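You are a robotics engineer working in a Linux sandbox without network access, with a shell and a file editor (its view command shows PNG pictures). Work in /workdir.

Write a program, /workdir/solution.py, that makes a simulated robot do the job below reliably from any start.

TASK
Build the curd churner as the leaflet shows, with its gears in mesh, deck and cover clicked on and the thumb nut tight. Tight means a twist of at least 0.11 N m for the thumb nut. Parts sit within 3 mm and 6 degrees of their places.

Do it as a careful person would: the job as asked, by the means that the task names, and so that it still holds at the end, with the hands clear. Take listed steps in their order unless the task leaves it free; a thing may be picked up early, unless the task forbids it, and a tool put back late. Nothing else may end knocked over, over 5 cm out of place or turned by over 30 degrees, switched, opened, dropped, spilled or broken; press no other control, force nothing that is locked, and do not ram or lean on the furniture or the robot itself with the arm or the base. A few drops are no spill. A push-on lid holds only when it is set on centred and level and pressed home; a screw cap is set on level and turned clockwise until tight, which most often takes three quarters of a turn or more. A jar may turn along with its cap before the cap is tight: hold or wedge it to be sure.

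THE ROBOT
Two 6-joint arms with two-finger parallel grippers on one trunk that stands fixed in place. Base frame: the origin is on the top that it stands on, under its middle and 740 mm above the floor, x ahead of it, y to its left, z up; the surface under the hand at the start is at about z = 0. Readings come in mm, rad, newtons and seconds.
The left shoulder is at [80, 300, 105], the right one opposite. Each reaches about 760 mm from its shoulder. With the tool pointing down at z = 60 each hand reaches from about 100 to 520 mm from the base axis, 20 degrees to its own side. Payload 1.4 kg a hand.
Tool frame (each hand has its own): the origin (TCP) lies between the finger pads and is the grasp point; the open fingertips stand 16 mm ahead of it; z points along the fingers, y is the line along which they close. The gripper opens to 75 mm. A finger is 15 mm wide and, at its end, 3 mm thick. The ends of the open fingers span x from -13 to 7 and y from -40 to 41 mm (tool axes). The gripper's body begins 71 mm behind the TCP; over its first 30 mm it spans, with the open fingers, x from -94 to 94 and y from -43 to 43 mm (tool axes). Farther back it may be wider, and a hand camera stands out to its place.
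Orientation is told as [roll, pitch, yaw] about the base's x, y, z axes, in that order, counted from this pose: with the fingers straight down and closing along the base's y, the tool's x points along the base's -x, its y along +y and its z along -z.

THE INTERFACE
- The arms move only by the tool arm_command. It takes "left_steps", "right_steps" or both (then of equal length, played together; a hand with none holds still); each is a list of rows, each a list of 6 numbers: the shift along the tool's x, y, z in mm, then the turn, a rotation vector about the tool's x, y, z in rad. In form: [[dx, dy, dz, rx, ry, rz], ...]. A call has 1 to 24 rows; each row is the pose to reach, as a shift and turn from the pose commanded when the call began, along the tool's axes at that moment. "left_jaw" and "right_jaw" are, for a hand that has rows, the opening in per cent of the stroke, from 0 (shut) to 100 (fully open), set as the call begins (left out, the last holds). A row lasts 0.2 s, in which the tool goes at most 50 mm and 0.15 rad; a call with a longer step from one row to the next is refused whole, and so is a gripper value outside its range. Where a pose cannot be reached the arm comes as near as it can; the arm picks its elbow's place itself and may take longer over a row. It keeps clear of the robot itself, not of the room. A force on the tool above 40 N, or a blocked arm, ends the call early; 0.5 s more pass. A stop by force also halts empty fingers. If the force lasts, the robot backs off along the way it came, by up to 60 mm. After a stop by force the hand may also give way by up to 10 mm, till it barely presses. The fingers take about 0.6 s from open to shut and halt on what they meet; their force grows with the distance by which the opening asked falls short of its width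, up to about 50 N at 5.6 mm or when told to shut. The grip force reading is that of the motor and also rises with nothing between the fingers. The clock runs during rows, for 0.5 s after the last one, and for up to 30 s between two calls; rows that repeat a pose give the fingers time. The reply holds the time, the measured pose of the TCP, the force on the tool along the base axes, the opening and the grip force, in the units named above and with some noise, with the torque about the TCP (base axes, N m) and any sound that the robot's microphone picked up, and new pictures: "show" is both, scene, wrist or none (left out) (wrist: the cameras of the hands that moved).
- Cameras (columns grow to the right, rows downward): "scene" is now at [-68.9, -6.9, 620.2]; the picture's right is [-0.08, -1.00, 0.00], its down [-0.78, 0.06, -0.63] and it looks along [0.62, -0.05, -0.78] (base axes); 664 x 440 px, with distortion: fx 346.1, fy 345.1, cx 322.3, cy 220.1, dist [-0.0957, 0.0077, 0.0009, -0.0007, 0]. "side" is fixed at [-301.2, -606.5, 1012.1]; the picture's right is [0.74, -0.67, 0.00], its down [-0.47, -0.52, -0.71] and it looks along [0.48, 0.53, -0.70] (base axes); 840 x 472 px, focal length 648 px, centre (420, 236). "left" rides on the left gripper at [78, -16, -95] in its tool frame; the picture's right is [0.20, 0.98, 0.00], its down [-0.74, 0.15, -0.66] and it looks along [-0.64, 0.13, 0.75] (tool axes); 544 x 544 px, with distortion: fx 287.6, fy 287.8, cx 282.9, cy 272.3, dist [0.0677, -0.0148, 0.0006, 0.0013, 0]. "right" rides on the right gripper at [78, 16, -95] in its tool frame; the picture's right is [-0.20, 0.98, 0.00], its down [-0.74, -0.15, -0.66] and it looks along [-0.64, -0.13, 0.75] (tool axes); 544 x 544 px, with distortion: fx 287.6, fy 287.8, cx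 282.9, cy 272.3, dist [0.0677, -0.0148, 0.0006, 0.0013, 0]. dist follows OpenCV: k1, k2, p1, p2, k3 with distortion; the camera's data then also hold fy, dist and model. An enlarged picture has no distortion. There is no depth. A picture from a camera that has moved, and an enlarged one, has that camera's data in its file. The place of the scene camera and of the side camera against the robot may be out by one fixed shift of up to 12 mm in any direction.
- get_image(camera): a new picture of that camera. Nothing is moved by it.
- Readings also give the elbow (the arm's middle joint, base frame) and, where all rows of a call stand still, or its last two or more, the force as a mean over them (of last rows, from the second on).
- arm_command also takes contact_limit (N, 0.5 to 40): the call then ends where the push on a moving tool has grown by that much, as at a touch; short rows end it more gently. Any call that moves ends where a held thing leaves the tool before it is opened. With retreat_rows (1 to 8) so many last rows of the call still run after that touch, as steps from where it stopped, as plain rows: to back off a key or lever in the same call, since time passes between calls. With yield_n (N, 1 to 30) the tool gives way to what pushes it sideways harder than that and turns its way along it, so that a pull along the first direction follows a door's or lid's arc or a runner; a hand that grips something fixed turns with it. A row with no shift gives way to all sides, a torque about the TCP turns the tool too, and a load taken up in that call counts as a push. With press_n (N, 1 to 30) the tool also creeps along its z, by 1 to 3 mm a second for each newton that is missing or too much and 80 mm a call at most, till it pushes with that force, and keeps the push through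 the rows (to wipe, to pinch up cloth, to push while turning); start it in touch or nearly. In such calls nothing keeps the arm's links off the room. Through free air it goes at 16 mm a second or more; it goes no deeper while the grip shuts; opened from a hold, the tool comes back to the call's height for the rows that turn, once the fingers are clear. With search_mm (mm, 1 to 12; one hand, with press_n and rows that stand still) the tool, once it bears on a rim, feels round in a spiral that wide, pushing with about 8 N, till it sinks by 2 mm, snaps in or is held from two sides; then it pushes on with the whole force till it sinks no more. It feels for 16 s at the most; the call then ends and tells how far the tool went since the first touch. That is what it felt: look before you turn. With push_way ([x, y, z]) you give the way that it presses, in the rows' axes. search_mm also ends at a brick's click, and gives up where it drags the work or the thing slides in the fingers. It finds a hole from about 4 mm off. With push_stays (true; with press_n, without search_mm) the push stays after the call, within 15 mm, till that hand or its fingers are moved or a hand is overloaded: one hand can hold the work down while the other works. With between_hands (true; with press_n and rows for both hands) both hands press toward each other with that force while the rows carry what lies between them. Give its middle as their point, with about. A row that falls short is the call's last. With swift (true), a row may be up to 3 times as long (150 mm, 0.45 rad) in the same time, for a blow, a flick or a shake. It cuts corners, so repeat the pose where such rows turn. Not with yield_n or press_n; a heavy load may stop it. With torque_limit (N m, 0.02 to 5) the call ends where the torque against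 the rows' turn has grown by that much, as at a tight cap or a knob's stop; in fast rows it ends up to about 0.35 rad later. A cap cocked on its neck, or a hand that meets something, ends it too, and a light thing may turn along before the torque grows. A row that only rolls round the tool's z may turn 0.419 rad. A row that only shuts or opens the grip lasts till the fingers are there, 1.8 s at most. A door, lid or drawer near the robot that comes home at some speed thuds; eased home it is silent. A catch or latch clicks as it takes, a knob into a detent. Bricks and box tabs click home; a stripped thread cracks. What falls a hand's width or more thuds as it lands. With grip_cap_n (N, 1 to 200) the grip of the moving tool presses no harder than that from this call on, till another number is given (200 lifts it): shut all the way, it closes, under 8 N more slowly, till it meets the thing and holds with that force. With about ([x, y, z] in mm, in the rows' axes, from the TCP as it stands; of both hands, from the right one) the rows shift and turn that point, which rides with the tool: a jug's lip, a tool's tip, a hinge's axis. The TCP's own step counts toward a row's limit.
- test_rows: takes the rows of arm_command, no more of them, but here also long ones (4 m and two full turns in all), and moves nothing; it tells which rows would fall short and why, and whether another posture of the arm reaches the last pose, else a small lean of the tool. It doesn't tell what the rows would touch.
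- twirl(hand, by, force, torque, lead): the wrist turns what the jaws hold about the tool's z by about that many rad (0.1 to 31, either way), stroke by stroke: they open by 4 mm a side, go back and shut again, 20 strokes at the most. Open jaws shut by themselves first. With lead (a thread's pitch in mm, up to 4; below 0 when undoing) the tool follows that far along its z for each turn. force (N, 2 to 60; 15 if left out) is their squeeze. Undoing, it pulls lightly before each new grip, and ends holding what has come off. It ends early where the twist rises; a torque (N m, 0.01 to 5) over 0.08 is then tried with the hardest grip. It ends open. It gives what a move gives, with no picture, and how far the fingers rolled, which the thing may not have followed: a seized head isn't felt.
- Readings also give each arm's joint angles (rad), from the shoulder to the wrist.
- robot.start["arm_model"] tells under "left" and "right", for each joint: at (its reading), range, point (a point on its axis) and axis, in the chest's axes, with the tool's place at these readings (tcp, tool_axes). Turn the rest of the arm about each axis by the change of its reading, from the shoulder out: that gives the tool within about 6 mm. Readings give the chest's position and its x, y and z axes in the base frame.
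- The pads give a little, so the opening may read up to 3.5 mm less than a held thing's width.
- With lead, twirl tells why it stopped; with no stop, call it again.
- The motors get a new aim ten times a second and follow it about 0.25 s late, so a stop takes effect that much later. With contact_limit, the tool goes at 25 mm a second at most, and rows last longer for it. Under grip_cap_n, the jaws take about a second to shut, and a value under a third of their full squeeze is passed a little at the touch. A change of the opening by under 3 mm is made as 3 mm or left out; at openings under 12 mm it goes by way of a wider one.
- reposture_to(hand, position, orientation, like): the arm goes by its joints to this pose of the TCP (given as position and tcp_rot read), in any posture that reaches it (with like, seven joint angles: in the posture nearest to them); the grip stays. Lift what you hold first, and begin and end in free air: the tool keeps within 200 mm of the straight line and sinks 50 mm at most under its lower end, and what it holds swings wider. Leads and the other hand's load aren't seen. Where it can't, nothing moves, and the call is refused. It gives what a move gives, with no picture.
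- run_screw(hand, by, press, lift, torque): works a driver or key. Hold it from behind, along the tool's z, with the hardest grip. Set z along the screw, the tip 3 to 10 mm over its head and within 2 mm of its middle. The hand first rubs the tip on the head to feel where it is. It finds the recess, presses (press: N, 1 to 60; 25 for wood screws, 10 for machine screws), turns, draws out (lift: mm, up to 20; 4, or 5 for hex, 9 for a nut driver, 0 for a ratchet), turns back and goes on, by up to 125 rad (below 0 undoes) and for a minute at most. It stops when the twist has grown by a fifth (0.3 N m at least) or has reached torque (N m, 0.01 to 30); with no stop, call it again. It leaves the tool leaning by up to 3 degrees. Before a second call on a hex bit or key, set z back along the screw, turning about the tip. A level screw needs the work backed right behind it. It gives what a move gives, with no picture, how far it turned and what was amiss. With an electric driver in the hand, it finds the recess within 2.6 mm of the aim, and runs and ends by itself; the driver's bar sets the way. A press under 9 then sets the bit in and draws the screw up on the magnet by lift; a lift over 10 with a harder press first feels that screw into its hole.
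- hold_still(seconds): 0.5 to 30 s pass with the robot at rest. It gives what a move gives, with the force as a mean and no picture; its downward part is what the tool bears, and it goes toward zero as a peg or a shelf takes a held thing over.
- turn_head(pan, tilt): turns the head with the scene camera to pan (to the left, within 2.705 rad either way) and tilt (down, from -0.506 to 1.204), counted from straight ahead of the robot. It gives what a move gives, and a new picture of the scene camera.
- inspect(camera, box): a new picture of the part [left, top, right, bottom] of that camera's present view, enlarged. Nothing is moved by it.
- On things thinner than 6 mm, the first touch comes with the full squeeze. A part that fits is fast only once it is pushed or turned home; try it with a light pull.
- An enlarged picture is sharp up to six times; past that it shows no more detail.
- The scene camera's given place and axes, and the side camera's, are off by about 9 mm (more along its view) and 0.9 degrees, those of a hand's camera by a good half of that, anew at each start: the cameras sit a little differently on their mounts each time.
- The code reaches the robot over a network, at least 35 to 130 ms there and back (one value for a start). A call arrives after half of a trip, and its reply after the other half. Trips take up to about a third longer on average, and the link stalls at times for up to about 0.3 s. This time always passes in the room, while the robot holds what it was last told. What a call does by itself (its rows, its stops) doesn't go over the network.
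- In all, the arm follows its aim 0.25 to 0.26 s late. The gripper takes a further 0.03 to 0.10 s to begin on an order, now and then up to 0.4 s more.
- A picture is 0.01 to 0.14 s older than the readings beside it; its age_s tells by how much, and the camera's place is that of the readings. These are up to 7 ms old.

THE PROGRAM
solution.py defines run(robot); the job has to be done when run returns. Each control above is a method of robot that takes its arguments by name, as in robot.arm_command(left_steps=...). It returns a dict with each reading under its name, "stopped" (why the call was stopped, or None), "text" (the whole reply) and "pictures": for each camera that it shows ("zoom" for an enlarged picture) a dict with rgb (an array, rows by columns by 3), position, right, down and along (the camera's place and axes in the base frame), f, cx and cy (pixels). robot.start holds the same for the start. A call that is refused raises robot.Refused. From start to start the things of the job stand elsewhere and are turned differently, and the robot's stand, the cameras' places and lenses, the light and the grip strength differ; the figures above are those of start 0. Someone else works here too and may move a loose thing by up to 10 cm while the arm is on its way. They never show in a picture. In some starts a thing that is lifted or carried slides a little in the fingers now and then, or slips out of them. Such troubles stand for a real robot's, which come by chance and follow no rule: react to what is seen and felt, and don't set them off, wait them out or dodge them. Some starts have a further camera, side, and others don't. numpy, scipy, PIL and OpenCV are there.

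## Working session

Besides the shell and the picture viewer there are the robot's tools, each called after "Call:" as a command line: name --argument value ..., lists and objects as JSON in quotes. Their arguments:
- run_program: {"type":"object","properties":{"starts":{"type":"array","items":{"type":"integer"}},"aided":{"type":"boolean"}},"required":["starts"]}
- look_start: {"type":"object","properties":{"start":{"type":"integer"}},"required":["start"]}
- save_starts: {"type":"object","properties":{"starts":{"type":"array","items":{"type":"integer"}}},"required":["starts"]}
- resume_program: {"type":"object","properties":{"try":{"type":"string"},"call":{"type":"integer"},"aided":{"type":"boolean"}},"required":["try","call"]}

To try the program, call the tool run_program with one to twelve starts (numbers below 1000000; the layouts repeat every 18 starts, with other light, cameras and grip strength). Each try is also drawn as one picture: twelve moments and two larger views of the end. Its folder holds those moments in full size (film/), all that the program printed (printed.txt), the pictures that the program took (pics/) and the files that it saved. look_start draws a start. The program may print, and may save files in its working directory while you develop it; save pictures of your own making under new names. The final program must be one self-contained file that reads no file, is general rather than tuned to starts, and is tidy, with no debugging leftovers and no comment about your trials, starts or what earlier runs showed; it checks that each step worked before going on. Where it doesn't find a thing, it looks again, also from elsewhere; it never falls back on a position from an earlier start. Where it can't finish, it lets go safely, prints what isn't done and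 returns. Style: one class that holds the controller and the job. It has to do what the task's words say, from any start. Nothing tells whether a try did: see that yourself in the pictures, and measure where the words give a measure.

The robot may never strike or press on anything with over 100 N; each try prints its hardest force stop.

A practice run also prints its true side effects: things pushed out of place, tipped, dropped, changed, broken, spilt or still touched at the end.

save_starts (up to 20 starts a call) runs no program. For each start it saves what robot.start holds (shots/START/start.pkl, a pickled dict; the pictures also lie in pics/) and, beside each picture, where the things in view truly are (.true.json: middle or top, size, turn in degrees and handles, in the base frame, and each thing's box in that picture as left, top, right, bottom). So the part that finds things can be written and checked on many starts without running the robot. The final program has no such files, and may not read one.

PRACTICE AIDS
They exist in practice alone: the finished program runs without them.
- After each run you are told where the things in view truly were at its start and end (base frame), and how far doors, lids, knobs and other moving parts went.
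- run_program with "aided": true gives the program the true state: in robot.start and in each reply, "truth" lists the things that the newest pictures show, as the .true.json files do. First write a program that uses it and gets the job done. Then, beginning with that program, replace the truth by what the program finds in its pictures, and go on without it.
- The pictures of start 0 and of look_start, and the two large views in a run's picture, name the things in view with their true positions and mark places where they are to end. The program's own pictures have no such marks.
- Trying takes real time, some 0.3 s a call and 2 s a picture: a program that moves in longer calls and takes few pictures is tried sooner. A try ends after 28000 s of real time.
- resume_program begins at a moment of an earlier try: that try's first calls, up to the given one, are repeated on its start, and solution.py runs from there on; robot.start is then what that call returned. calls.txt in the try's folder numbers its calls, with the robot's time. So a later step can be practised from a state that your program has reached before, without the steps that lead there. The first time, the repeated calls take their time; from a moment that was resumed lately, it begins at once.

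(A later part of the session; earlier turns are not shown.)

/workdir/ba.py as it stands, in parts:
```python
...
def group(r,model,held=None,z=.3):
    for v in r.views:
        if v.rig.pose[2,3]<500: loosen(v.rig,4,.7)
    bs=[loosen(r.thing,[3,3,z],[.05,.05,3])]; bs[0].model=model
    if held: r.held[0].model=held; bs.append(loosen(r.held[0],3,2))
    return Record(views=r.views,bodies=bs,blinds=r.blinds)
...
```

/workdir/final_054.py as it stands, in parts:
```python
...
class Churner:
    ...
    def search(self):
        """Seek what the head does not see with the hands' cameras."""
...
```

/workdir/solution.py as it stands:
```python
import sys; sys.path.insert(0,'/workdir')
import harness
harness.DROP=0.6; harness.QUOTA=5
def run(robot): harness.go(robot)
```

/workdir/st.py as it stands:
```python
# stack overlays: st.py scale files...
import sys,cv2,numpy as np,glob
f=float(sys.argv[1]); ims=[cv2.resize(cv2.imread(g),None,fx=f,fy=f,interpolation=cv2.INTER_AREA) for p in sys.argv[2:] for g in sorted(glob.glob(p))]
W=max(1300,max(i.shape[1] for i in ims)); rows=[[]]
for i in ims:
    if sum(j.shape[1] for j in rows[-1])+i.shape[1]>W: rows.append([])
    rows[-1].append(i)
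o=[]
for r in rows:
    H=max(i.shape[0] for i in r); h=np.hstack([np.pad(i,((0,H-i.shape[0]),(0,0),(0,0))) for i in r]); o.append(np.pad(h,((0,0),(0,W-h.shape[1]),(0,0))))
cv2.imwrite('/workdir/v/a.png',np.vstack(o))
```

Call:
run_program --starts '[200,201,202,203,204,205,206,207,208,210,212,215]'

```text
start 200: the program ran to its end; ended at 1119 s after 655 calls; force stops 0; side effects: none; picture: runs/056_start200/film.png
truly, at the start (base frame, mm): churner beater middle [148.0, 363.0, 12.0], turned 119.0 degrees; small gear middle [236.0, -207.0, 18.0], turned 30.0 degrees; churner beater middle [232.0, 435.0, 51.0], turned 140.0 degrees; small gear middle [299.0, -261.0, 18.0], turned -144.0 degrees; big gear middle [208.0, -58.0, 28.0], turned 45.0 degrees; churner crank middle [233.0, 142.0, 24.0], turned 45.0 degrees; gear deck middle [458.0, 258.0, 43.0], turned -111.0 degrees; gear cover middle [475.0, -2.0, 18.0], turned -104.0 degrees; thumb nut middle [362.0, -170.0, 17.0], turned 178.0 degrees; churner jar middle [345.0, 90.0, 44.0], turned -90.0 degrees; churner work board middle [375.0, 90.0, 12.0], turned -90.0 degrees; purple stock tumbler middle [680.0, -375.0, 45.0], turned 90.0 degrees; churner leaflet middle [648.0, 90.0, 133.0], turned -90.0 degrees; red stock tumbler middle [675.0, -460.0, 45.0], turned 90.0 degrees; blue stock tumbler middle [585.0, 625.0, 45.0], turned 90.0 degrees; yellow stock tumbler middle [685.0, 555.0, 45.0], turned 90.0 degrees
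truly, at the end (base frame, mm): churner beater middle [327.0, 109.0, 58.0], turned 73.0 degrees; small gear middle [363.0, 109.0, 92.0], turned 17.0 degrees; churner beater middle [363.0, 109.0, 58.0], turned 17.0 degrees; small gear middle [327.0, 109.0, 92.0], turned -108.0 degrees; big gear middle [345.0, 75.0, 106.0], turned 147.0 degrees; churner crank middle [344.0, 50.0, 131.0], turned -93.0 degrees; gear deck middle [345.0, 89.0, 107.0], turned -90.0 degrees; gear cover middle [345.0, 89.0, 108.0], turned -90.0 degrees; thumb nut middle [345.0, 75.0, 142.0], turned -155.0 degrees
Trying again: dev drop.
Trying again: dev drop.
Trying again: dev drop.
Trying again: dev drop.
The churner is built and its thumb nut is tight.
calls 655 real 1757

start 201: the program ran to its end; ended at 1236 s after 724 calls; force stops 0; side effects: none; picture: runs/056_start201/film.png
truly, at the start (base frame, mm): churner beater middle [150.0, 149.0, 12.0], turned 54.0 degrees; small gear middle [229.0, -276.0, 18.0], turned -115.0 degrees; churner beater middle [149.0, 239.0, 16.0], turned -93.0 degrees; small gear middle [261.0, -53.0, 18.0], turned -94.0 degrees; big gear middle [231.0, -201.0, 32.0], turned -161.0 degrees; churner crank middle [301.0, 244.0, 24.0], turned 177.0 degrees; gear deck middle [472.0, 98.0, 43.0], turned 12.0 degrees; gear cover middle [431.0, -210.0, 18.0], turned -80.0 degrees; thumb nut middle [357.0, -319.0, 17.0], turned 26.0 degrees; churner jar middle [345.0, -10.0, 44.0], turned -90.0 degrees; blue stock tumbler middle [585.0, 525.0, 45.0], turned 90.0 degrees; churner work board middle [375.0, -10.0, 12.0], turned -90.0 degrees; yellow stock tumbler middle [685.0, 455.0, 45.0], turned 90.0 degrees; purple stock tumbler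 middle [680.0, -475.0, 45.0], turned 90.0 degrees; green stock tumbler middle [670.0, 540.0, 45.0], turned 90.0 degrees; churner leaflet middle [648.0, -10.0, 133.0], turned -90.0 degrees
truly, at the end (base frame, mm): churner beater middle [363.0, 9.0, 58.0], turned 77.0 degrees; small gear middle [363.0, 9.0, 92.0], turned -102.0 degrees; churner beater middle [327.0, 9.0, 58.0], turned -47.0 degrees; small gear middle [327.0, 9.0, 92.0], turned -135.0 degrees; big gear middle [345.0, -25.0, 106.0], turned -147.0 degrees; churner crank middle [346.0, -50.0, 131.0], turned -87.0 degrees; gear deck middle [345.0, -11.0, 107.0], turned -90.0 degrees; gear cover middle [345.0, -11.0, 108.0], turned -90.0 degrees; thumb nut middle [345.0, -25.0, 142.0], turned 73.0 degrees
Trying again: the left hand does not get through.
Trying again: dev drop.
Trying again: dev drop.
Trying again: dev drop.
Trying again: dev drop.
The churner is built and its thumb nut is tight.
calls 724 real 1921

start 202: the program ran to its end; ended at 1221 s after 702 calls; force stops 0; side effects: none; picture: runs/056_start202/film.png
truly, at the start (base frame, mm): churner beater middle [96.0, 84.0, 12.0], turned 81.0 degrees; small gear middle [221.0, 172.0, 18.0], turned -143.0 degrees; churner beater middle [252.0, 488.0, 12.0], turned 179.0 degrees; small gear middle [147.0, -177.0, 9.0], turned -175.0 degrees; big gear middle [177.0, 9.0, 32.0], turned 12.0 degrees; churner crank middle [209.0, 363.0, 24.0], turned 178.0 degrees; gear deck middle [376.0, 252.0, 43.0], turned 73.0 degrees; gear cover middle [410.0, -93.0, 18.0], turned -72.0 degrees; thumb nut middle [383.0, -213.0, 17.0], turned -151.0 degrees; purple stock tumbler middle [630.0, -425.0, 45.0], turned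 90.0 degrees; churner work board middle [325.0, 40.0, 12.0], turned -90.0 degrees; churner jar middle [295.0, 40.0, 44.0], turned -90.0 degrees; churner leaflet middle [597.0, 67.0, 133.0], turned -91.0 degrees; blue stock tumbler middle [535.0, 575.0, 45.0], turned 90.0 degrees; red stock tumbler middle [625.0, -510.0, 45.0], turned 90.0 degrees; yellow stock tumbler middle [635.0, 505.0, 45.0], turned 90.0 degrees
truly, at the end (base frame, mm): churner beater middle [277.0, 59.0, 58.0], turned 103.0 degrees; small gear middle [313.0, 59.0, 92.0], turned 167.0 degrees; churner beater middle [313.0, 59.0, 58.0], turned -13.0 degrees; small gear middle [277.0, 59.0, 92.0], turned -166.0 degrees; big gear middle [295.0, 25.0, 106.0], turned 33.0 degrees; churner crank middle [296.0, -1.0, 131.0], turned -87.0 degrees; gear deck middle [295.0, 39.0, 107.0], turned -90.0 degrees; gear cover middle [295.0, 39.0, 108.0], turned -89.0 degrees; thumb nut middle [295.0, 25.0, 142.0], turned -108.0 degrees
Trying again: dev drop.
Trying again: dev drop.
Trying again: dev drop.
Trying again: dev drop.
Trying again: dev drop.
Trying again: dev drop.
The churner is built and its thumb nut is tight.
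calls 702 real 1906

start 203: the program ran to its end; ended at 1196 s after 727 calls; force stops 0; side effects: none; picture: runs/056_start203/film.png
truly, at the start (base frame, mm): churner beater middle [242.0, 272.0, 51.0], turned -122.0 degrees; small gear middle [234.0, -253.0, 18.0], turned -54.0 degrees; churner beater middle [248.0, 94.0, 51.0], turned 28.0 degrees; small gear middle [297.0, -354.0, 18.0], turned -119.0 degrees; big gear middle [200.0, -33.0, 27.0], turned 124.0 degrees; churner crank middle [200.0, 189.0, 15.0], turned -109.0 degrees; gear deck middle [472.0, -57.0, 43.0], turned 107.0 degrees; gear cover middle [403.0, -214.0, 18.0], turned 86.0 degrees; thumb nut middle [487.0, -250.0, 17.0], turned 171.0 degrees; churner jar middle [345.0, -10.0, 44.0], turned -90.0 degrees; blue stock tumbler middle [585.0, 525.0, 45.0], turned 90.0 degrees; churner work board middle [375.0, -10.0, 12.0], turned -90.0 degrees; yellow stock tumbler middle [685.0, 455.0, 45.0], turned 90.0 degrees; purple stock tumbler middle [680.0, -475.0, 45.0], turned 90.0 degrees; green stock tumbler middle [670.0, 540.0, 45.0], turned 90.0 degrees; churner leaflet middle [650.0, -3.0, 133.0], turned -90.0 degrees
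truly, at the end (base frame, mm): churner beater middle [327.0, 10.0, 58.0], turned 163.0 degrees; small gear middle [327.0, 10.0, 92.0], turned -17.0 degrees; churner beater middle [363.0, 10.0, 58.0], turned -13.0 degrees; small gear middle [363.0, 10.0, 92.0], turned -103.0 degrees; big gear middle [345.0, -24.0, 106.0], turned 90.0 degrees; churner crank middle [344.0, -50.0, 131.0], turned -90.0 degrees; gear deck middle [345.0, -10.0, 107.0], turned -90.0 degrees; gear cover middle [345.0, -10.0, 108.0], turned -90.0 degrees; thumb nut middle [345.0, -24.0, 142.0], turned -148.0 degrees
Trying again: dev drop.
Trying again: dev drop.
Trying again: dev drop.
Trying again: dev drop.
Trying again: dev drop.
Trying again: dev drop.
The churner is built and its thumb nut is tight.
calls 727 real 1851

start 204: the program ran to its end; ended at 1153 s after 696 calls; force stops 0; side effects: none; picture: runs/056_start204/film.png
truly, at the start (base frame, mm): churner beater middle [235.0, -100.0, 51.0], turned -60.0 degrees; small gear middle [310.0, -366.0, 18.0], turned 56.0 degrees; churner beater middle [248.0, 269.0, 51.0], turned -117.0 degrees; small gear middle [217.0, -235.0, 14.0], turned 61.0 degrees; big gear middle [229.0, -340.0, 32.0], turned 86.0 degrees; churner crank middle [293.0, 362.0, 24.0], turned -34.0 degrees; gear deck middle [467.0, 153.0, 43.0], turned 77.0 degrees; gear cover middle [464.0, -223.0, 18.0], turned 9.0 degrees; thumb nut middle [476.0, -358.0, 17.0], turned -52.0 degrees; churner jar middle [345.0, -10.0, 44.0], turned -90.0 degrees; blue stock tumbler middle [585.0, 525.0, 45.0], turned 90.0 degrees; churner work board middle [375.0, -10.0, 12.0], turned -90.0 degrees; yellow stock tumbler middle [685.0,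 455.0, 45.0], turned 90.0 degrees; purple stock tumbler middle [680.0, -475.0, 45.0], turned 90.0 degrees; green stock tumbler middle [670.0, 540.0, 45.0], turned 90.0 degrees; churner leaflet middle [648.0, -10.0, 133.0], turned -90.0 degrees
truly, at the end (base frame, mm): churner beater middle [362.0, 9.0, 58.0], turned -43.0 degrees; small gear middle [362.0, 9.0, 92.0], turned 137.0 degrees; churner beater middle [326.0, 10.0, 58.0], turned 163.0 degrees; small gear middle [326.0, 9.0, 92.0], turned 73.0 degrees; big gear middle [344.0, -25.0, 106.0], turned 91.0 degrees; churner crank middle [345.0, -50.0, 131.0], turned -89.0 degrees; gear deck middle [344.0, -11.0, 107.0], turned -90.0 degrees; gear cover middle [344.0, -11.0, 108.0], turned -90.0 degrees; thumb nut middle [344.0, -25.0, 142.0], turned -22.0 degrees
Trying again: dev drop.
Trying again: dev drop.
Trying again: dev drop.
Trying again: dev drop.
Trying again: dev drop.
Trying again: dev drop.
Trying again: dev drop.
The churner is built and its thumb nut is tight.
calls 696 real 1788

start 205: the program ran to its end; ended at 1154 s after 701 calls; force stops 0; side effects: none; picture: runs/056_start205/film.png
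truly, at the start (base frame, mm): churner beater middle [154.0, 70.0, 12.0], turned -93.0 degrees; small gear middle [195.0, -157.0, 9.0], turned 101.0 degrees; churner beater middle [303.0, 313.0, 51.0], turned -120.0 degrees; small gear middle [242.0, -328.0, 18.0], turned 106.0 degrees; big gear middle [185.0, -73.0, 23.0], turned -42.0 degrees; churner crank middle [192.0, 222.0, 15.0], turned 54.0 degrees; gear deck middle [425.0, 160.0, 43.0], turned -90.0 degrees; gear cover middle [408.0, -174.0, 18.0], turned 29.0 degrees; thumb nut middle [459.0, -304.0, 17.0], turned -56.0 degrees; churner jar middle [345.0, -10.0, 44.0], turned -90.0 degrees; blue stock tumbler middle [585.0, 525.0, 45.0], turned 90.0 degrees; churner work board middle [375.0, -10.0, 12.0], turned -90.0 degrees; yellow stock tumbler middle [685.0, 455.0, 45.0], turned 90.0 degrees; purple stock tumbler middle [680.0, -475.0, 45.0], turned 90.0 degrees; green stock tumbler middle [670.0, 540.0, 45.0], turned 90.0 degrees; churner leaflet middle [646.0, 4.0, 133.0], turned -92.0 degrees
truly, at the end (base frame, mm): churner beater middle [327.0, 9.0, 58.0], turned -58.0 degrees; small gear middle [363.0, 9.0, 92.0], turned -167.0 degrees; churner beater middle [363.0, 9.0, 58.0], turned -173.0 degrees; small gear middle [327.0, 9.0, 92.0], turned -142.0 degrees; big gear middle [345.0, -25.0, 106.0], turned -90.0 degrees; churner crank middle [345.0, -50.0, 131.0], turned -90.0 degrees; gear deck middle [345.0, -11.0, 107.0], turned -89.0 degrees; gear cover middle [345.0, -11.0, 108.0], turned -89.0 degrees; thumb nut middle [345.0, -25.0, 142.0], turned -20.0 degrees
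Trying again: dev drop.
Trying again: dev drop.
Trying again: dev drop.
Trying again: dev drop.
Trying again: dev drop.
The churner is built and its thumb nut is tight.
calls 701 real 1913

start 206: the program ran to its end; ended at 1219 s after 724 calls; force stops 0; side effects: none; picture: runs/056_start206/film.png
truly, at the start (base frame, mm): churner beater middle [261.0, 103.0, 51.0], turned 46.0 degrees; small gear middle [235.0, 188.0, 18.0], turned 163.0 degrees; churner beater middle [239.0, 394.0, 51.0], turned 47.0 degrees; small gear middle [231.0, 35.0, 18.0], turned -132.0 degrees; big gear middle [244.0, -200.0, 32.0], turned 36.0 degrees; churner crank middle [210.0, 278.0, 21.0], turned -19.0 degrees; gear deck middle [342.0, 272.0, 43.0], turned 69.0 degrees; gear cover middle [374.0, -134.0, 18.0], turned -29.0 degrees; thumb nut middle [469.0, -247.0, 17.0], turned -50.0 degrees; churner jar middle [345.0, 90.0, 44.0], turned -90.0 degrees; churner work board middle [375.0, 90.0, 12.0], turned -90.0 degrees; purple stock tumbler middle [680.0, -375.0, 45.0], turned 90.0 degrees; churner leaflet middle [648.0, 90.0, 133.0], turned -90.0 degrees; red stock tumbler middle [675.0, -460.0, 45.0], turned 90.0 degrees; blue stock tumbler middle [585.0, 625.0, 45.0], turned 90.0 degrees; yellow stock tumbler middle [685.0, 555.0, 45.0], turned 90.0 degrees
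truly, at the end (base frame, mm): churner beater middle [327.0, 109.0, 58.0], turned 73.0 degrees; small gear middle [327.0, 109.0, 92.0], turned -17.0 degrees; churner beater middle [363.0, 109.0, 58.0], turned -73.0 degrees; small gear middle [363.0, 109.0, 92.0], turned -73.0 degrees; big gear middle [344.0, 75.0, 106.0], turned 90.0 degrees; churner crank middle [344.0, 50.0, 131.0], turned -90.0 degrees; gear deck middle [345.0, 89.0, 107.0], turned -91.0 degrees; gear cover middle [345.0, 89.0, 108.0], turned -91.0 degrees; thumb nut middle [344.0, 75.0, 142.0], turned -7.0 degrees
Trying again: dev drop.
Trying again: dev drop.
Trying again: dev drop.
Trying again: dev drop.
Trying again: dev drop.
Trying again: the cover is not where it was.
Trying again: dev drop.
Trying again: dev drop.
The churner is built and its thumb nut is tight.
calls 724 real 1869

start 207: the program ran to its end; ended at 1073 s after 647 calls; force stops 0; side effects: none; picture: runs/056_start207/film.png
truly, at the start (base frame, mm): churner beater middle [256.0, 30.0, 51.0], turned -143.0 degrees; small gear middle [250.0, 223.0, 18.0], turned 24.0 degrees; churner beater middle [257.0, 421.0, 51.0], turned 118.0 degrees; small gear middle [205.0, -135.0, 9.0], turned -95.0 degrees; big gear middle [229.0, -243.0, 32.0], turned -56.0 degrees; churner crank middle [189.0, 155.0, 15.0], turned 20.0 degrees; gear deck middle [413.0, 277.0, 43.0], turned -54.0 degrees; gear cover middle [454.0, -126.0, 18.0], turned -140.0 degrees; thumb nut middle [413.0, -305.0, 13.0], turned 25.0 degrees; churner jar middle [345.0, 90.0, 44.0], turned -90.0 degrees; churner work board middle [375.0, 90.0, 12.0], turned -90.0 degrees; purple stock tumbler middle [680.0, -375.0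, 45.0], turned 90.0 degrees; churner leaflet middle [652.0, 115.0, 133.0], turned -90.0 degrees; red stock tumbler middle [675.0, -460.0, 45.0], turned 90.0 degrees; blue stock tumbler middle [585.0, 625.0, 45.0], turned 90.0 degrees; yellow stock tumbler middle [685.0, 555.0, 45.0], turned 90.0 degrees
truly, at the end (base frame, mm): churner beater middle [362.0, 109.0, 58.0], turned -163.0 degrees; small gear middle [362.0, 109.0, 92.0], turned 17.0 degrees; churner beater middle [326.0, 109.0, 58.0], turned 13.0 degrees; small gear middle [326.0, 109.0, 92.0], turned -77.0 degrees; big gear middle [344.0, 75.0, 106.0], turned -33.0 degrees; churner crank middle [343.0, 49.0, 131.0], turned -93.0 degrees; gear deck middle [344.0, 89.0, 107.0], turned -90.0 degrees; gear cover middle [344.0, 89.0, 108.0], turned -89.0 degrees; thumb nut middle [344.0, 75.0, 142.0], turned -119.0 degrees
Trying again: dev drop.
Trying again: dev drop.
Trying again: dev drop.
Trying again: dev drop.
Trying again: dev drop.
The churner is built and its thumb nut is tight.
calls 647 real 1657

start 208: the program ran to its end; ended at 1138 s after 689 calls; force stops 0; side effects: none; picture: runs/056_start208/film.png
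truly, at the start (base frame, mm): churner beater middle [147.0, 222.0, 12.0], turned 117.0 degrees; small gear middle [301.0, 194.0, 18.0], turned -40.0 degrees; churner beater middle [208.0, 373.0, 42.0], turned 9.0 degrees; small gear middle [236.0, 88.0, 18.0], turned -115.0 degrees; big gear middle [210.0, -171.0, 29.0], turned -150.0 degrees; churner crank middle [310.0, 377.0, 24.0], turned 32.0 degrees; gear deck middle [433.0, 282.0, 43.0], turned 39.0 degrees; gear cover middle [355.0, -63.0, 18.0], turned -70.0 degrees; thumb nut middle [362.0, -255.0, 17.0], turned 160.0 degrees; churner jar middle [345.0, 90.0, 44.0], turned -90.0 degrees; churner work board middle [375.0, 90.0, 12.0], turned -90.0 degrees; purple stock tumbler middle [680.0, -375.0, 45.0], turned 90.0 degrees; churner leaflet middle [645.0, 114.0, 133.0], turned -91.0 degrees; red stock tumbler middle [675.0, -460.0, 45.0], turned 90.0 degrees; blue stock tumbler middle [585.0, 625.0, 45.0], turned 90.0 degrees; yellow stock tumbler middle [685.0, 555.0, 45.0], turned 90.0 degrees
truly, at the end (base frame, mm): churner beater middle [327.0, 109.0, 58.0], turned 163.0 degrees; small gear middle [327.0, 109.0, 92.0], turned -19.0 degrees; churner beater middle [363.0, 109.0, 58.0], turned -133.0 degrees; small gear middle [363.0, 109.0, 92.0], turned -135.0 degrees; big gear middle [345.0, 75.0, 106.0], turned -32.0 degrees; churner crank middle [344.0, 49.0, 131.0], turned -92.0 degrees; gear deck middle [345.0, 89.0, 107.0], turned -90.0 degrees; gear cover middle [345.0, 89.0, 108.0], turned -91.0 degrees; thumb nut middle [345.0, 75.0, 142.0], turned -152.0 degrees
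Trying again: dev drop.
Trying again: dev drop.
Trying again: dev drop.
Trying again: dev drop.
Trying again: dev drop.
The churner is built and its thumb nut is tight.
calls 689 real 1885

start 210: the program ran to its end; ended at 1401 s after 812 calls; force stops 0; side effects: none; picture: runs/056_start210/film.png
truly, at the start (base frame, mm): churner beater middle [229.0, 139.0, 51.0], turned 148.0 degrees; small gear middle [242.0, -222.0, 18.0], turned 171.0 degrees; churner beater middle [263.0, -87.0, 51.0], turned -165.0 degrees; small gear middle [228.0, -154.0, 18.0], turned -167.0 degrees; big gear middle [306.0, -308.0, 32.0], turned -132.0 degrees; churner crank middle [299.0, 453.0, 11.0], turned -11.0 degrees; gear deck middle [480.0, 40.0, 43.0], turned -83.0 degrees; gear cover middle [446.0, -181.0, 18.0], turned 110.0 degrees; thumb nut middle [396.0, -316.0, 17.0], turned 103.0 degrees; churner jar middle [345.0, 40.0, 44.0], turned -90.0 degrees; churner work board middle [375.0, 40.0, 12.0], turned -90.0 degrees; purple stock tumbler middle [680.0, -425.0, 45.0], turned 90.0 degrees; blue stock tumbler middle [585.0, 575.0, 45.0], turned 90.0 degrees; churner leaflet middle [648.0, 40.0, 133.0], turned -90.0 degrees; red stock tumbler middle [675.0, -510.0, 45.0], turned 90.0 degrees; yellow stock tumbler middle [685.0, 505.0, 45.0], turned 90.0 degrees
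truly, at the end (base frame, mm): churner beater middle [327.0, 60.0, 58.0], turned -129.0 degrees; small gear middle [326.0, 60.0, 92.0], turned -131.0 degrees; churner beater middle [362.0, 60.0, 58.0], turned 178.0 degrees; small gear middle [362.0, 61.0, 92.0], turned -6.0 degrees; big gear middle [345.0, 26.0, 106.0], turned -89.0 degrees; churner crank middle [345.0, 0.0, 131.0], turned -89.0 degrees; gear deck middle [345.0, 40.0, 107.0], turned -89.0 degrees; gear cover middle [345.0, 40.0, 108.0], turned -89.0 degrees; thumb nut middle [345.0, 26.0, 142.0], turned 153.0 degrees
Trying again: dev drop.
Trying again: dev drop.
Trying again: dev drop.
Trying again: dev drop.
Trying again: dev drop.
Trying again: dev drop.
Trying again: dev drop.
Trying again: dev drop.
The churner is built and its thumb nut is tight.
calls 812 real 2131

start 212: the program ran to its end; ended at 1479 s after 876 calls; force stops 0; side effects: none; picture: runs/056_start212/film.png
truly, at the start (base frame, mm): churner beater middle [147.0, 356.0, 12.0], turned -114.0 degrees; small gear middle [218.0, 66.0, 14.0], turned 19.0 degrees; churner beater middle [229.0, 215.0, 51.0], turned 51.0 degrees; small gear middle [316.0, -157.0, 18.0], turned -123.0 degrees; big gear middle [243.0, -200.0, 32.0], turned -170.0 degrees; churner crank middle [274.0, 433.0, 24.0], turned -124.0 degrees; gear deck middle [395.0, 219.0, 43.0], turned -78.0 degrees; gear cover middle [473.0, 40.0, 18.0], turned 98.0 degrees; thumb nut middle [472.0, -175.0, 17.0], turned -58.0 degrees; churner jar middle [345.0, 90.0, 44.0], turned -90.0 degrees; churner work board middle [375.0, 90.0, 12.0], turned -90.0 degrees; purple stock tumbler middle [680.0, -375.0, 45.0], turned 90.0 degrees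; churner leaflet middle [648.0, 90.0, 133.0], turned -90.0 degrees; red stock tumbler middle [675.0, -460.0, 45.0], turned 90.0 degrees; blue stock tumbler middle [585.0, 625.0, 45.0], turned 90.0 degrees; yellow stock tumbler middle [685.0, 555.0, 45.0], turned 90.0 degrees
truly, at the end (base frame, mm): churner beater middle [327.0, 109.0, 58.0], turned -107.0 degrees; small gear middle [363.0, 109.0, 92.0], turned 137.0 degrees; churner beater middle [363.0, 109.0, 58.0], turned 47.0 degrees; small gear middle [327.0, 109.0, 92.0], turned -107.0 degrees; big gear middle [345.0, 75.0, 106.0], turned -91.0 degrees; churner crank middle [344.0, 50.0, 131.0], turned -91.0 degrees; gear deck middle [345.0, 89.0, 107.0], turned -90.0 degrees; gear cover middle [345.0, 89.0, 108.0], turned -91.0 degrees; thumb nut middle [345.0, 75.0, 142.0], turned -25.0 degrees
Trying again: dev drop.
Trying again: dev drop.
Trying again: dev drop.
Trying again: the deck is not where it was.
Trying again: dev drop.
Trying again: dev drop.
Trying again: dev drop.
Trying again: dev drop.
Trying again: dev drop.
The churner is built and its thumb nut is tight.
calls 876 real 2256

start 215: the program ran to its end; ended at 1150 s after 661 calls; force stops 0; side effects: none; picture: runs/056_start215/film.png
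truly, at the start (base frame, mm): churner beater middle [258.0, 289.0, 51.0], turned -93.0 degrees; small gear middle [161.0, -37.0, 9.0], turned 167.0 degrees; churner beater middle [154.0, 55.0, 42.0], turned 55.0 degrees; small gear middle [247.0, 126.0, 18.0], turned -4.0 degrees; big gear middle [212.0, -200.0, 32.0], turned -178.0 degrees; churner crank middle [154.0, 275.0, 15.0], turned -79.0 degrees; gear deck middle [355.0, 237.0, 43.0], turned 113.0 degrees; gear cover middle [364.0, -150.0, 18.0], turned 88.0 degrees; thumb nut middle [353.0, -302.0, 17.0], turned 92.0 degrees; purple stock tumbler middle [630.0, -425.0, 45.0], turned 90.0 degrees; churner work board middle [325.0, 40.0, 12.0], turned -90.0 degrees; churner jar middle [295.0, 40.0, 44.0], turned -90.0 degrees; blue stock tumbler middle [535.0, 575.0, 45.0], turned 90.0 degrees; churner leaflet middle [598.0, 40.0, 133.0], turned -90.0 degrees; red stock tumbler middle [625.0, -510.0, 45.0], turned 90.0 degrees; yellow stock tumbler middle [635.0, 505.0, 45.0], turned 90.0 degrees
truly, at the end (base frame, mm): churner beater middle [311.0, 59.0, 58.0], turned -173.0 degrees; small gear middle [311.0, 60.0, 92.0], turned -179.0 degrees; churner beater middle [276.0, 58.0, 58.0], turned 33.0 degrees; small gear middle [276.0, 58.0, 92.0], turned 27.0 degrees; big gear middle [294.0, 25.0, 106.0], turned 155.0 degrees; churner crank middle [296.0, -1.0, 131.0], turned -85.0 degrees; gear deck middle [294.0, 39.0, 107.0], turned -89.0 degrees; gear cover middle [294.0, 39.0, 108.0], turned -88.0 degrees; thumb nut middle [295.0, 25.0, 142.0], turned 152.0 degrees
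Trying again: dev drop.
Trying again: dev drop.
Trying again: dev drop.
Trying again: dev drop.
Trying again: dev drop.
The churner is built and its thumb nut is tight.
calls 661 real 1892
```

```bash
cd /workdir && cp final_054.py solution.py && python - <<'E'
import glob,re,collections
C=collections.defaultdict(list)
for f in sorted(glob.glob('runs/056*/log.txt')):
    L=open(f).read().split('\n')
    for i,l in enumerate(L):
        m=re.search(r'DROP (.*) ([\d.]+)$',l)
        if m:
            k=m.group(1); fs=[]
            for x in L[i+1:]:
                if 'STEP' in x: break
                q=re.search(r'found %s ([\d.]+)(?: \[.*\] ([\d.]+))?'%k,x)
                if q: fs.append('%s/%s'%(q.group(1)[2:],q.group(2) and '%.0f'%float(q.group(2))))
            C[k].append('+'.join(fs))
for k,v in C.items(): print(k,v)
E
grep -B6 -A3 "SHORT" runs/056_start201/log.txt | cut -c1-200; grep -B14 "cover is not" runs/056_start206/log.txt | cut -c1-170;  grep -B14 "deck is not" runs/056_start212/log.txt | cut -c1-170; grep -h "SHORT" runs/05[3-6]*/log.txt
```

```text
small gear ['81/0+79/0', '81/0', '78/0+79/0', '82/0+78/0', '82/0', '85/0+80/0', '67/122', '77/32+80/0', '86/0', '83/0+79/0', '77/0', '82/0+84/0', '81/0', '85/0+78/0', '74/0', '79/0+73/39', '82/0', '84/0+76/36', '80/0', '82/0+76/0']
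cover ['72/0', '55/0', '58/0', '58/0', '63/0', '61/0', '63/0', '62/0', '56/0', '61/0']
crank ['81/0', '89/0', '88/24', '86/0', '90/0', '85/0', '81/0']
beater ['81/90', '79/89', '82/0', '80/0', '72/0+71/89', '82/0+78/0', '81/0+71/90', '71/90', '78/0+75/90', '73/89', '80/89+74/90', '79/90', '77/0+80/0', '79/0']
deck ['78/0', '84/0', '84/0', '82/0', '80/0', '80/0']
big gear ['79/0', '81/0', '80/0', '80/0', '85/0', '85/13', '80/10', '80/0', '83/0']
thumb nut ['76/0', '71/0', '76/0', '66/0']
#36 t104 o008 world world 81/1648 [-0.7 0.8 0.2 -0.2 -0.1 0.2]
#38 t113 o009 world world 68/1358 [-0.4 0.3 0.2 0.2 0.1 0.2]
#41 t129 SNAP
#41 t129 STEP beater left False 14.63 8.20 60.00
#47 t147 o010 look beater 74/512 75/95 [-3.1 -2.5 1.4 0.5 0.1 -0.1 0.4 -0.0 -0.2 -0.1]
#51 t152 o011 look beater 78/518 [-0.0 0.1 -0.1 0.0 0.0 -0.0 0.3 0.0 0.1 0.2]
#52 t154 SHORT ached as far as the arm can: row 2 (row 2: the arm would meet the robot's body; short by 3.0 mm and 0.017 rad)
#53 t154 TROUBLE the left hand does not get through
#67 t176 found deck 0.81 [463.7 104.5 42.1] 0.06
#67 t176 found jar 0.75 [338.6 -6.0 44.2] 0.08
#451 t812 off [-0.3 -0.4 38.2 -0.5 0.1 0.2]
#451 t812 SNAP
#453 t814 o078 grip big gear 88/1352 [-0.1 -0.0 0.0 0.1 -0.1 0.1]
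#456 t814 o079 look jar 63/941,78/615 60/925,62/419 82/760,81/310 [0.6 -0.2 -0.4 -0.1 -0.0 -0.1 0.0 -0.1 0.0 -0.0]
#456 t814 off [-0.2 0.0 10.7 -0.2 -0.0 0.0]
#457 t818 off [-0.5 -0.2 -0.6 -0.1 -0.0 0.0]
#457 t818 off [-0.5 -0.2 -0.6 -0.1 -0.0 0.0]
#459 t821 press 3 [0.9 3.2 5.0]
#460 t822 off [0.6 -0.5 -0.1 -0.0 -0.1 -0.1]
#465 t825 o080 look jar 67/986 58/973 81/890 [-0.3 0.3 0.1 0.1 0.0 0.0 -0.0 -0.0 -0.0 -0.0]
#468 t825 o081 seat big gear 78/1154 67/458 74/567 [-0.1 0.1 -0.3 -0.0 0.1 -0.1 74.8 69.9 70.1 18.0 19.9 29.9]
#468 t825 SNAP
#468 t825 STEP cover right True 5.82 29 25.00
#473 t840 o082 look cover 4/648 [-0.5 -0.3 -0.5 -0.1 0.2 -0.0 0.3 0.4 0.0 -0.4]
#473 t840 TROUBLE the cover is not where it was
#308 t570 heard: thud
#309 t572 TROUBLE dev drop
#325 t597 found deck 0.80 [396.6 217.9 42.0] 0.02
#325 t597 found jar 0.76 [348.9 88.1 44.2] 0.09
#325 t597 found big gear 0.83 [248.2 -202.8 31.6] 0.01
#325 t597 found crank 0.91 [276.5 431.1 23.5] 0.01
#325 t597 found cover 0.64 [477.2 38.6 18.0] 0.02
#325 t597 found thumb nut 0.67 [477.8 -176.9 16.3] 0.00
#325 t597 found small gear 0.78 [321.0 -159.4 17.5] 0.00
#325 t597 found small gear 0.75 [221.8 63.6 14.9] 36.11
#325 t597 o053 survey jar 74/587,64/126,69/122,80/408,83/260,91/99,64/227,67/53,78/119,75/120,81/13,83/15 0
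#325 t597 SNAP
#325 t597 STEP deck left True 2.10 7.90 15.00
#329 t618 o054 look deck 6/1135 [-1.7 1.4 -2.6 0.5 1.2 0.1 2.2 -4.6 0.0 0.8]
#329 t618 TROUBLE the deck is not where it was
#393 t607 SHORT proached as far as the arm can: row 5 (row 5: the arm would meet the other arm; short by 5.0 mm and 0.017 rad)
#430 t682 SHORT proached as far as the arm can: row 4 (row 4: the arm would meet the other arm; short by 4.0 mm and 0.017 rad)
#52 t154 SHORT ached as far as the arm can: row 2 (row 2: the arm would meet the robot's body; short by 3.0 mm and 0.017 rad)
```

```bash
cd /workdir && awk '/STEP deck/{f=1} f' runs/055_start157/log.txt | grep -v found | cut -c1-200 | head -64; grep -h "TROUBLE" runs/04[4-9]*/log.txt runs/05*/log.txt | cut -d' ' -f4- | cut -c1-60 | sort | uniq -c | sort -rn
```

```text
#126 t259 STEP deck left True 3.74 7.90 20.00
#133 t283 o028 look deck 77/842 84/719 [0.1 -0.4 0.6 -0.2 0.2 0.1 0.2 0.2 -0.0 0.0]
#137 t287 o029 look deck 73/953 87/485 [0.0 -0.4 0.1 0.0 -0.0 0.0 0.1 -0.2 -0.0 0.0]
#139 t290 gripped 6.80 7.90
#141 t292 o030 grip deck 72/940 [-0.6 0.1 -0.3 -0.3 0.0 -0.2]
#147 t313 SNAP
#150 t315 o031 grip deck 21/843 [3.3 -1.8 5.1 1.6 4.5 1.5]
#150 t315 TROUBLE the deck is not seen in the hand
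#166 t343 o032 survey jar 72/601,65/131,54/139,0/0,79/306,87/151,55/246,61/50,83/113,81/126,80/14,76/12 0
#166 t343 SNAP
#166 t343 SETDOWN [351.2 302.5 9.0] 0.00
#172 t372 SNAP
#172 t372 STEP deck left True 3.24 7.90 20.00
#177 t376 o033 look deck 21/858 [0.3 -0.6 0.6 -0.2 -0.2 -0.1 -0.3 2.7 -0.0 -0.8]
#177 t376 TROUBLE the deck is not where it was
#190 t391 o034 survey jar 72/603,64/131,55/138,80/431,79/306,86/150,55/250,64/47,79/114,81/124,82/14,74/12 0
#190 t391 SNAP
#190 t391 STEP deck left True 4.43 7.90 25.00
#194 t410 o035 look deck 83/744 83/706 [-0.3 0.1 0.3 0.1 -0.0 0.1 0.3 0.1 -0.0 -0.0]
#198 t414 o036 look deck 66/983 85/546 [-0.3 0.1 -0.1 -0.1 -0.2 0.1 0.0 0.0 -0.0 0.0]
#200 t418 gripped 6.80 7.90
#202 t419 o037 grip deck 66/960 [-0.2 0.5 -0.2 0.1 -0.0 -0.4]
#207 t438 SNAP
#209 t439 o038 grip deck 69/957 [0.0 0.0 -0.0 0.0 -0.0 -0.0]
#212 t439 o039 look jar 0/0,67/1002 56/665,73/525 82/418,87/515 [-0.7 -0.0 -0.4 -0.1 -0.0 -0.1 0.2 0.2 -0.0 0.2]
#214 t443 off [0.0 -0.4 21.6 -0.0 0.0 -0.1]
#215 t445 off [-1.6 2.9 10.8 0.8 0.5 0.2]
#215 t445 off [-1.6 2.9 10.8 0.8 0.5 0.2]
#215 t445 off [-1.6 2.9 10.8 0.8 0.5 0.2]
#215 t445 SNAP
#217 t446 o040 grip deck 67/937 [0.1 -0.0 0.0 0.1 0.1 -0.0]
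#220 t446 o041 look jar 0/0,67/959 55/668,71/574 82/293,91/484 [-0.1 0.3 -0.3 -0.0 -0.0 -0.0 0.0 0.0 -0.0 -0.0]
#224 t452 off [-1.8 1.6 9.2 -1.0 -1.1 0.1]
#225 t456 off [-0.3 -1.1 1.0 -0.2 -0.1 -0.3]
#227 t459 heard: snap
#227 t459 press 23 [2.3 -2.4 23.2]
#233 t464 o042 look jar 82/695 65/1065 80/1029 [0.3 0.7 0.4 0.0 -0.1 0.1 0.3 -0.3 -0.0 0.1]
#236 t464 o043 seat deck 81/670 65/708 81/832 [0.1 -0.0 -0.2 0.0 -0.2 0.0 75.9 25.9 75.9]
#236 t464 SNAP
#236 t464 STEP small gear right True 3.88 15 15.00
#243 t484 o044 look small gear 91/973 68/169 [-1.6 2.1 -0.2 0.6 0.1 0.1 0.1 0.1 -0.0 -0.3]
#247 t488 o045 look small gear 90/1015 76/86 [-0.0 0.1 -0.1 0.1 0.0 -0.0 -0.1 0.0 0.0 0.1]
#250 t493 gripped 13.00 15
#252 t494 alias [87.1 84.0 84.1]
#252 t494 o046 grip small gear 89/837 [-0.8 -0.3 -0.5 0.1 -0.8 2.9]
#258 t516 SNAP
#260 t518 alias [84.8 80.0 80.0]
#260 t518 o047 grip small gear 86/843 [0.4 0.1 -0.6 0.6 0.3 1.2]
#263 t518 o048 look jar 64/971,75/204 66/925,76/223 81/907,69/161 [-0.3 1.1 0.2 0.2 -0.0 0.2 -0.1 0.1 -0.0 0.0]
#264 t521 off [0.2 0.2 17.8 -0.4 0.2 0.0]
#265 t523 off [-0.7 -1.4 3.6 -0.6 0.5 -0.1]
#265 t523 off [-0.7 -1.4 3.6 -0.6 0.5 -0.1]
#267 t526 press 3 [3.2 3.0 6.2]
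#268 t527 off [-2.0 -0.1 -0.5 -0.3 0.0 0.2]
#273 t530 o049 look jar 63/1087 63/993 82/920 [1.0 -0.6 0.3 0.2 -0.1 -0.1 -0.1 -0.0 0.0 -0.0]
#276 t530 o050 seat small gear 86/851 87/140 66/234 [-0.5 0.1 -0.2 -0.1 -0.2 -0.4 81.4 81.4 81.8 23.8]
#276 t530 SNAP
#276 t530 STEP small gear right True 4.69 15 10.00
#281 t544 o051 look small gear 90/897 81/151 [-0.4 0.3 0.2 0.1 0.1 0.1 0.5 -0.2 -0.9 0.3]
#285 t548 o052 look small gear 87/958 74/62 [-0.4 0.1 -0.0 0.0 0.1 0.1 0.1 0.0 -0.0 0.0]
#287 t552 gripped 13.60 15
#289 t554 alias [87.6 83.4 83.5]
#289 t554 o053 grip small gear 89/734 [1.1 -1.3 -0.1 1.4 1.3 -1.9]
#293 t569 SNAP
     70 dev drop
      4 the deck is not where it was
      3 the thumb nut is not where it was
      3 the left hand does not get through
      3 the crank cannot be put in place as it is held
      2 there is no clear way for the left hand
      2 the small gear is not where it was
      2 the crank is not found
      2 the big gear is not where it was
      1 the deck is not seen in the hand
      1 the cover is not where it was
      1 the beater is not where it was
      1 stopped in row 9 (right hand): the held thing left the tool;
      1 stopped in row 8 (left hand): the held thing left the tool; 
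      1 stopped in row 7 (left hand): the held thing left the tool; 
      1 stopped in row 4 (right hand): the held thing left the tool;
      1 stopped in row 4 (left hand): the held thing left the tool; 
```

```bash
cd /workdir && python st.py 0.6 runs/055_start157/o030_grip.jpg runs/055_start157/o031_grip.jpg runs/055_start157/o033_look.jpg; for f in runs/04[4-9]*/log.txt runs/05*/log.txt; do grep -H " grip " $f; done | python -c "
import sys,re
for l in sys.stdin:
    v=[float(x) for x in re.search(r'\[(.*)\]',l).group(1).split()]
    if max(map(abs,v[:3]))>3 or max(map(abs,v[3:]))>6: print(l.strip().replace('runs/','').replace('/log.txt',''))
" | cut -c1-140
```

```text
046_start96:#398 t655 o081 grip crank 72/374 [2.0 -7.2 -7.0 -0.9 2.7 -9.9]
053_start129:#126 t247 o024 grip beater 78/208 [1.0 0.0 -3.2 -0.0 -2.0 -0.1]
053_start135:#227 t407 o047 grip small gear 86/938 [-0.0 -0.1 -0.2 2.7 -0.4 13.3]
053_start141:#107 t212 o023 grip beater 74/462 [-1.0 3.9 -0.6 1.3 -0.5 -0.2]
053_start143:#428 t665 o087 grip crank 64/372 [0.5 -4.0 -1.2 3.1 -0.6 3.4]
055_start146:#249 t460 o046 grip small gear 87/908 [-0.5 0.0 -0.1 1.8 -0.5 6.5]
055_start151:#220 t418 o043 grip small gear 86/887 [0.1 0.3 -0.4 -6.1 1.6 -14.0]
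055_start157:#150 t315 o031 grip deck 21/843 [3.3 -1.8 5.1 1.6 4.5 1.5]
055_start159:#475 t784 o092 grip crank 62/533 [1.2 -1.2 7.2 1.1 -10.7 -1.4]
055_start161:#303 t555 o057 grip small gear 90/918 [-0.0 -0.2 0.1 -3.8 -0.4 -7.0]
056_start201:#147 t321 o027 grip beater 60/176 [3.4 0.9 -8.5 2.5 -6.9 0.3]
056_start201:#179 t386 o031 grip beater 56/186 [2.8 0.8 -8.8 2.5 -6.9 0.3]
056_start202:#53 t149 o012 grip beater 58/407 [2.0 -0.4 -4.8 -1.8 4.0 -2.2]
056_start203:#340 t602 o061 grip small gear 92/939 [0.2 -0.2 -0.4 -22.3 -0.2 -19.9]
056_start206:#172 t329 o034 grip deck 68/1026 [-2.1 0.6 10.7 0.5 -5.2 2.0]
056_start207:#578 t955 o106 grip thumb nut 80/289 [1.4 0.6 -0.4 -9.1 2.0 -7.4]
```

View /workdir/v/a.png

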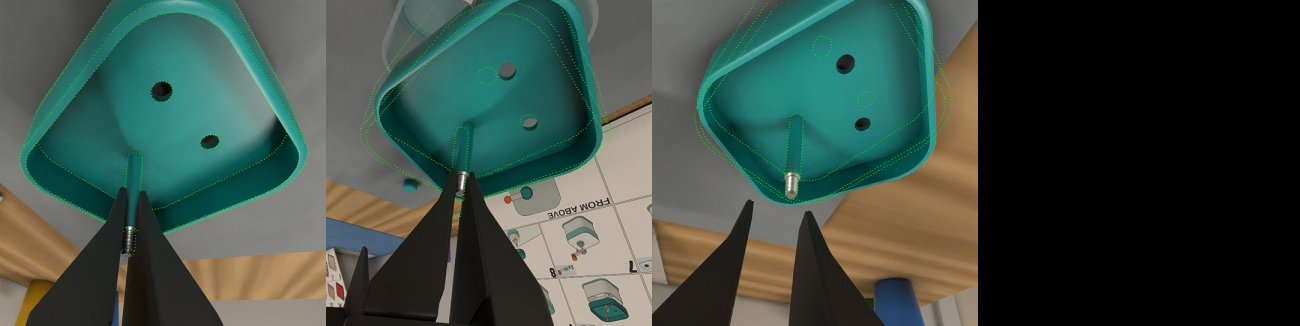

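```bash
cd /workdir && grep -B7 -A16 "o034 grip deck" runs/056_start206/log.txt | cut -c1-170; grep -B6 -A6 "o081 grip crank" runs/046_start96/log.txt | cut -c1-170; grep -B3 -A3 -E "o027 grip|o031 grip" runs/056_start201/log.txt | cut -c1-150; sed -n 139,151p runs/055_start157/calls.txt; python st.py 0.6 runs/056_start206/o03[34]_grip.jpg runs/056_start201/o027_grip.jpg runs/056_start203/o061_grip.jpg
```

```text
#154 t304 o030 look jar 63/1083 65/880 75/785 [-0.2 0.0 -0.5 -0.1 -0.1 0.1 -0.2 -0.0 -0.0 -0.0]
#157 t304 o031 seat beater 67/526 66/377 71/251 [0.0 0.1 0.4 -0.1 0.2 -0.0 67.3 67.2 67.2 25.2]
#157 t304 SNAP
#157 t304 STEP deck left True 2.24 7.90 10.00
#163 t319 o032 look deck 72/1039 86/738 [-0.3 -1.5 0.9 0.1 -0.2 -0.1 0.2 -0.0 -0.0 -0.0]
#167 t323 o033 look deck 68/1087 87/653 [-0.4 -0.7 0.2 -0.0 -0.0 -0.1 0.1 0.2 -0.0 0.0]
#170 t328 gripped 6.80 7.90
#172 t329 o034 grip deck 68/1026 [-2.1 0.6 10.7 0.5 -5.2 2.0]
#173 t332 DROP deck 74.71
#175 t335 TROUBLE dev drop
#191 t359 found deck 0.84 [339.5 270.1 42.0] 0.03
#191 t359 found jar 0.74 [342.4 82.1 44.2] 0.09
#191 t359 found big gear 0.85 [239.2 -207.6 31.6] 0.01
#191 t359 found crank 0.92 [208.2 272.0 20.9] 11.19
#191 t359 found cover 0.61 [369.5 -142.3 18.0] 0.01
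#191 t359 found thumb nut 0.74 [464.5 -256.7 16.3] 0.00
#191 t359 found small gear 0.82 [227.8 28.0 17.5] 0.00
#191 t359 found small gear 0.83 [233.1 181.2 17.5] 0.00
#191 t359 o035 survey jar 73/583,63/125,64/120,84/430,85/273,92/142,61/259,74/46,82/138,83/120,81/8,83/13 0
#191 t359 SNAP
#191 t359 STEP deck left True 2.22 7.90 10.00
#195 t378 o036 look deck 75/975 85/691 [-0.2 -0.3 0.9 -0.0 -0.2 -0.0 0.3 0.1 -0.1 -0.0]
#199 t382 o037 look deck 68/1086 87/607 [-0.1 -0.5 -0.2 0.1 -0.0 -0.0 0.0 0.0 -0.0 -0.0]
#201 t385 gripped 6.80 7.90
#380 t618 o078 seat big gear 56/916 55/397 46/342 [0.2 0.0 -0.4 -0.1 -0.1 0.5 53.2 45.8 44.7 15.8 14.5 19.3]
#380 t618 SNAP
#380 t618 STEP crank left True 6.65 24.00 20.00
#387 t643 o079 look crank 81/565 80/261 [0.2 -0.2 -0.3 -0.1 -0.0 -0.1 -0.3 -0.3 0.2 1.1]
#391 t647 o080 look crank 43/474 54/165 [0.7 1.4 -2.4 0.4 1.2 0.9 5.8 5.2 0.1 -0.3]
#396 t654 gripped 22.40 24.00
#398 t655 o081 grip crank 72/374 [2.0 -7.2 -7.0 -0.9 2.7 -9.9]
#398 t655 TROUBLE the crank cannot be put in place as it is held
#410 t668 found jar 0.66 [344.3 -16.0 74.1] 0.02
#410 t668 found thumb nut 0.61 [472.6 -358.3 22.7] 99.85
#410 t668 o082 survey jar 37/572,22/136,26/138,63/480,43/142,57/143,48/301,55/282,0/0,61/43,80/16,78/15 0
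#410 t668 SNAP
#410 t668 SETDOWN [304.3 310.9 20.7] 15.00
#139 t312 o025 look beater 78/450 71/166 [0.8 -0.2 -0.6 -0.1 -0.3 -0.0 0.3 -0.1 0.5 -0.3]
#143 t316 o026 look beater 76/480 78/123 [0.1 0.1 -0.1 -0.0 0.0 -0.1 -0.1 -0.1 -0.1 -0.1]
#145 t319 gripped 6.70 8.20
#147 t321 o027 grip beater 60/176 [3.4 0.9 -8.5 2.5 -6.9 0.3]
#148 t323 DROP beater 18.87
#150 t326 TROUBLE dev drop
#166 t351 found deck 0.80 [463.8 104.5 42.1] 0.06
--
#171 t377 o029 look beater 76/448 73/158 [0.0 0.1 0.0 0.1 0.0 -0.0 0.2 0.1 0.3 -0.1]
#175 t382 o030 look beater 74/463 73/87 [0.3 0.0 -0.0 0.0 -0.1 0.0 0.1 -0.2 0.2 -0.2]
#177 t385 gripped 6.70 8.20
#179 t386 o031 grip beater 56/186 [2.8 0.8 -8.8 2.5 -6.9 0.3]
#179 t386 SETDOWN [304.0 312.3 28.3] 97.01
#196 t410 found deck 0.81 [463.8 104.6 42.1] 0.06
#196 t410 found jar 0.73 [338.7 -6.0 44.1] 0.04
139 290.4 s arm_command
140 291.9 s arm_command
141 292.0 s inspect
142 295.9 s arm_command
143 301.4 s arm_command
144 302.6 s arm_command
145 303.9 s arm_command
146 309.4 s arm_command
147 313.0 s arm_command
148 315.1 s arm_command
149 315.2 s inspect
150 315.6 s inspect
151 317.5 s arm_command
```

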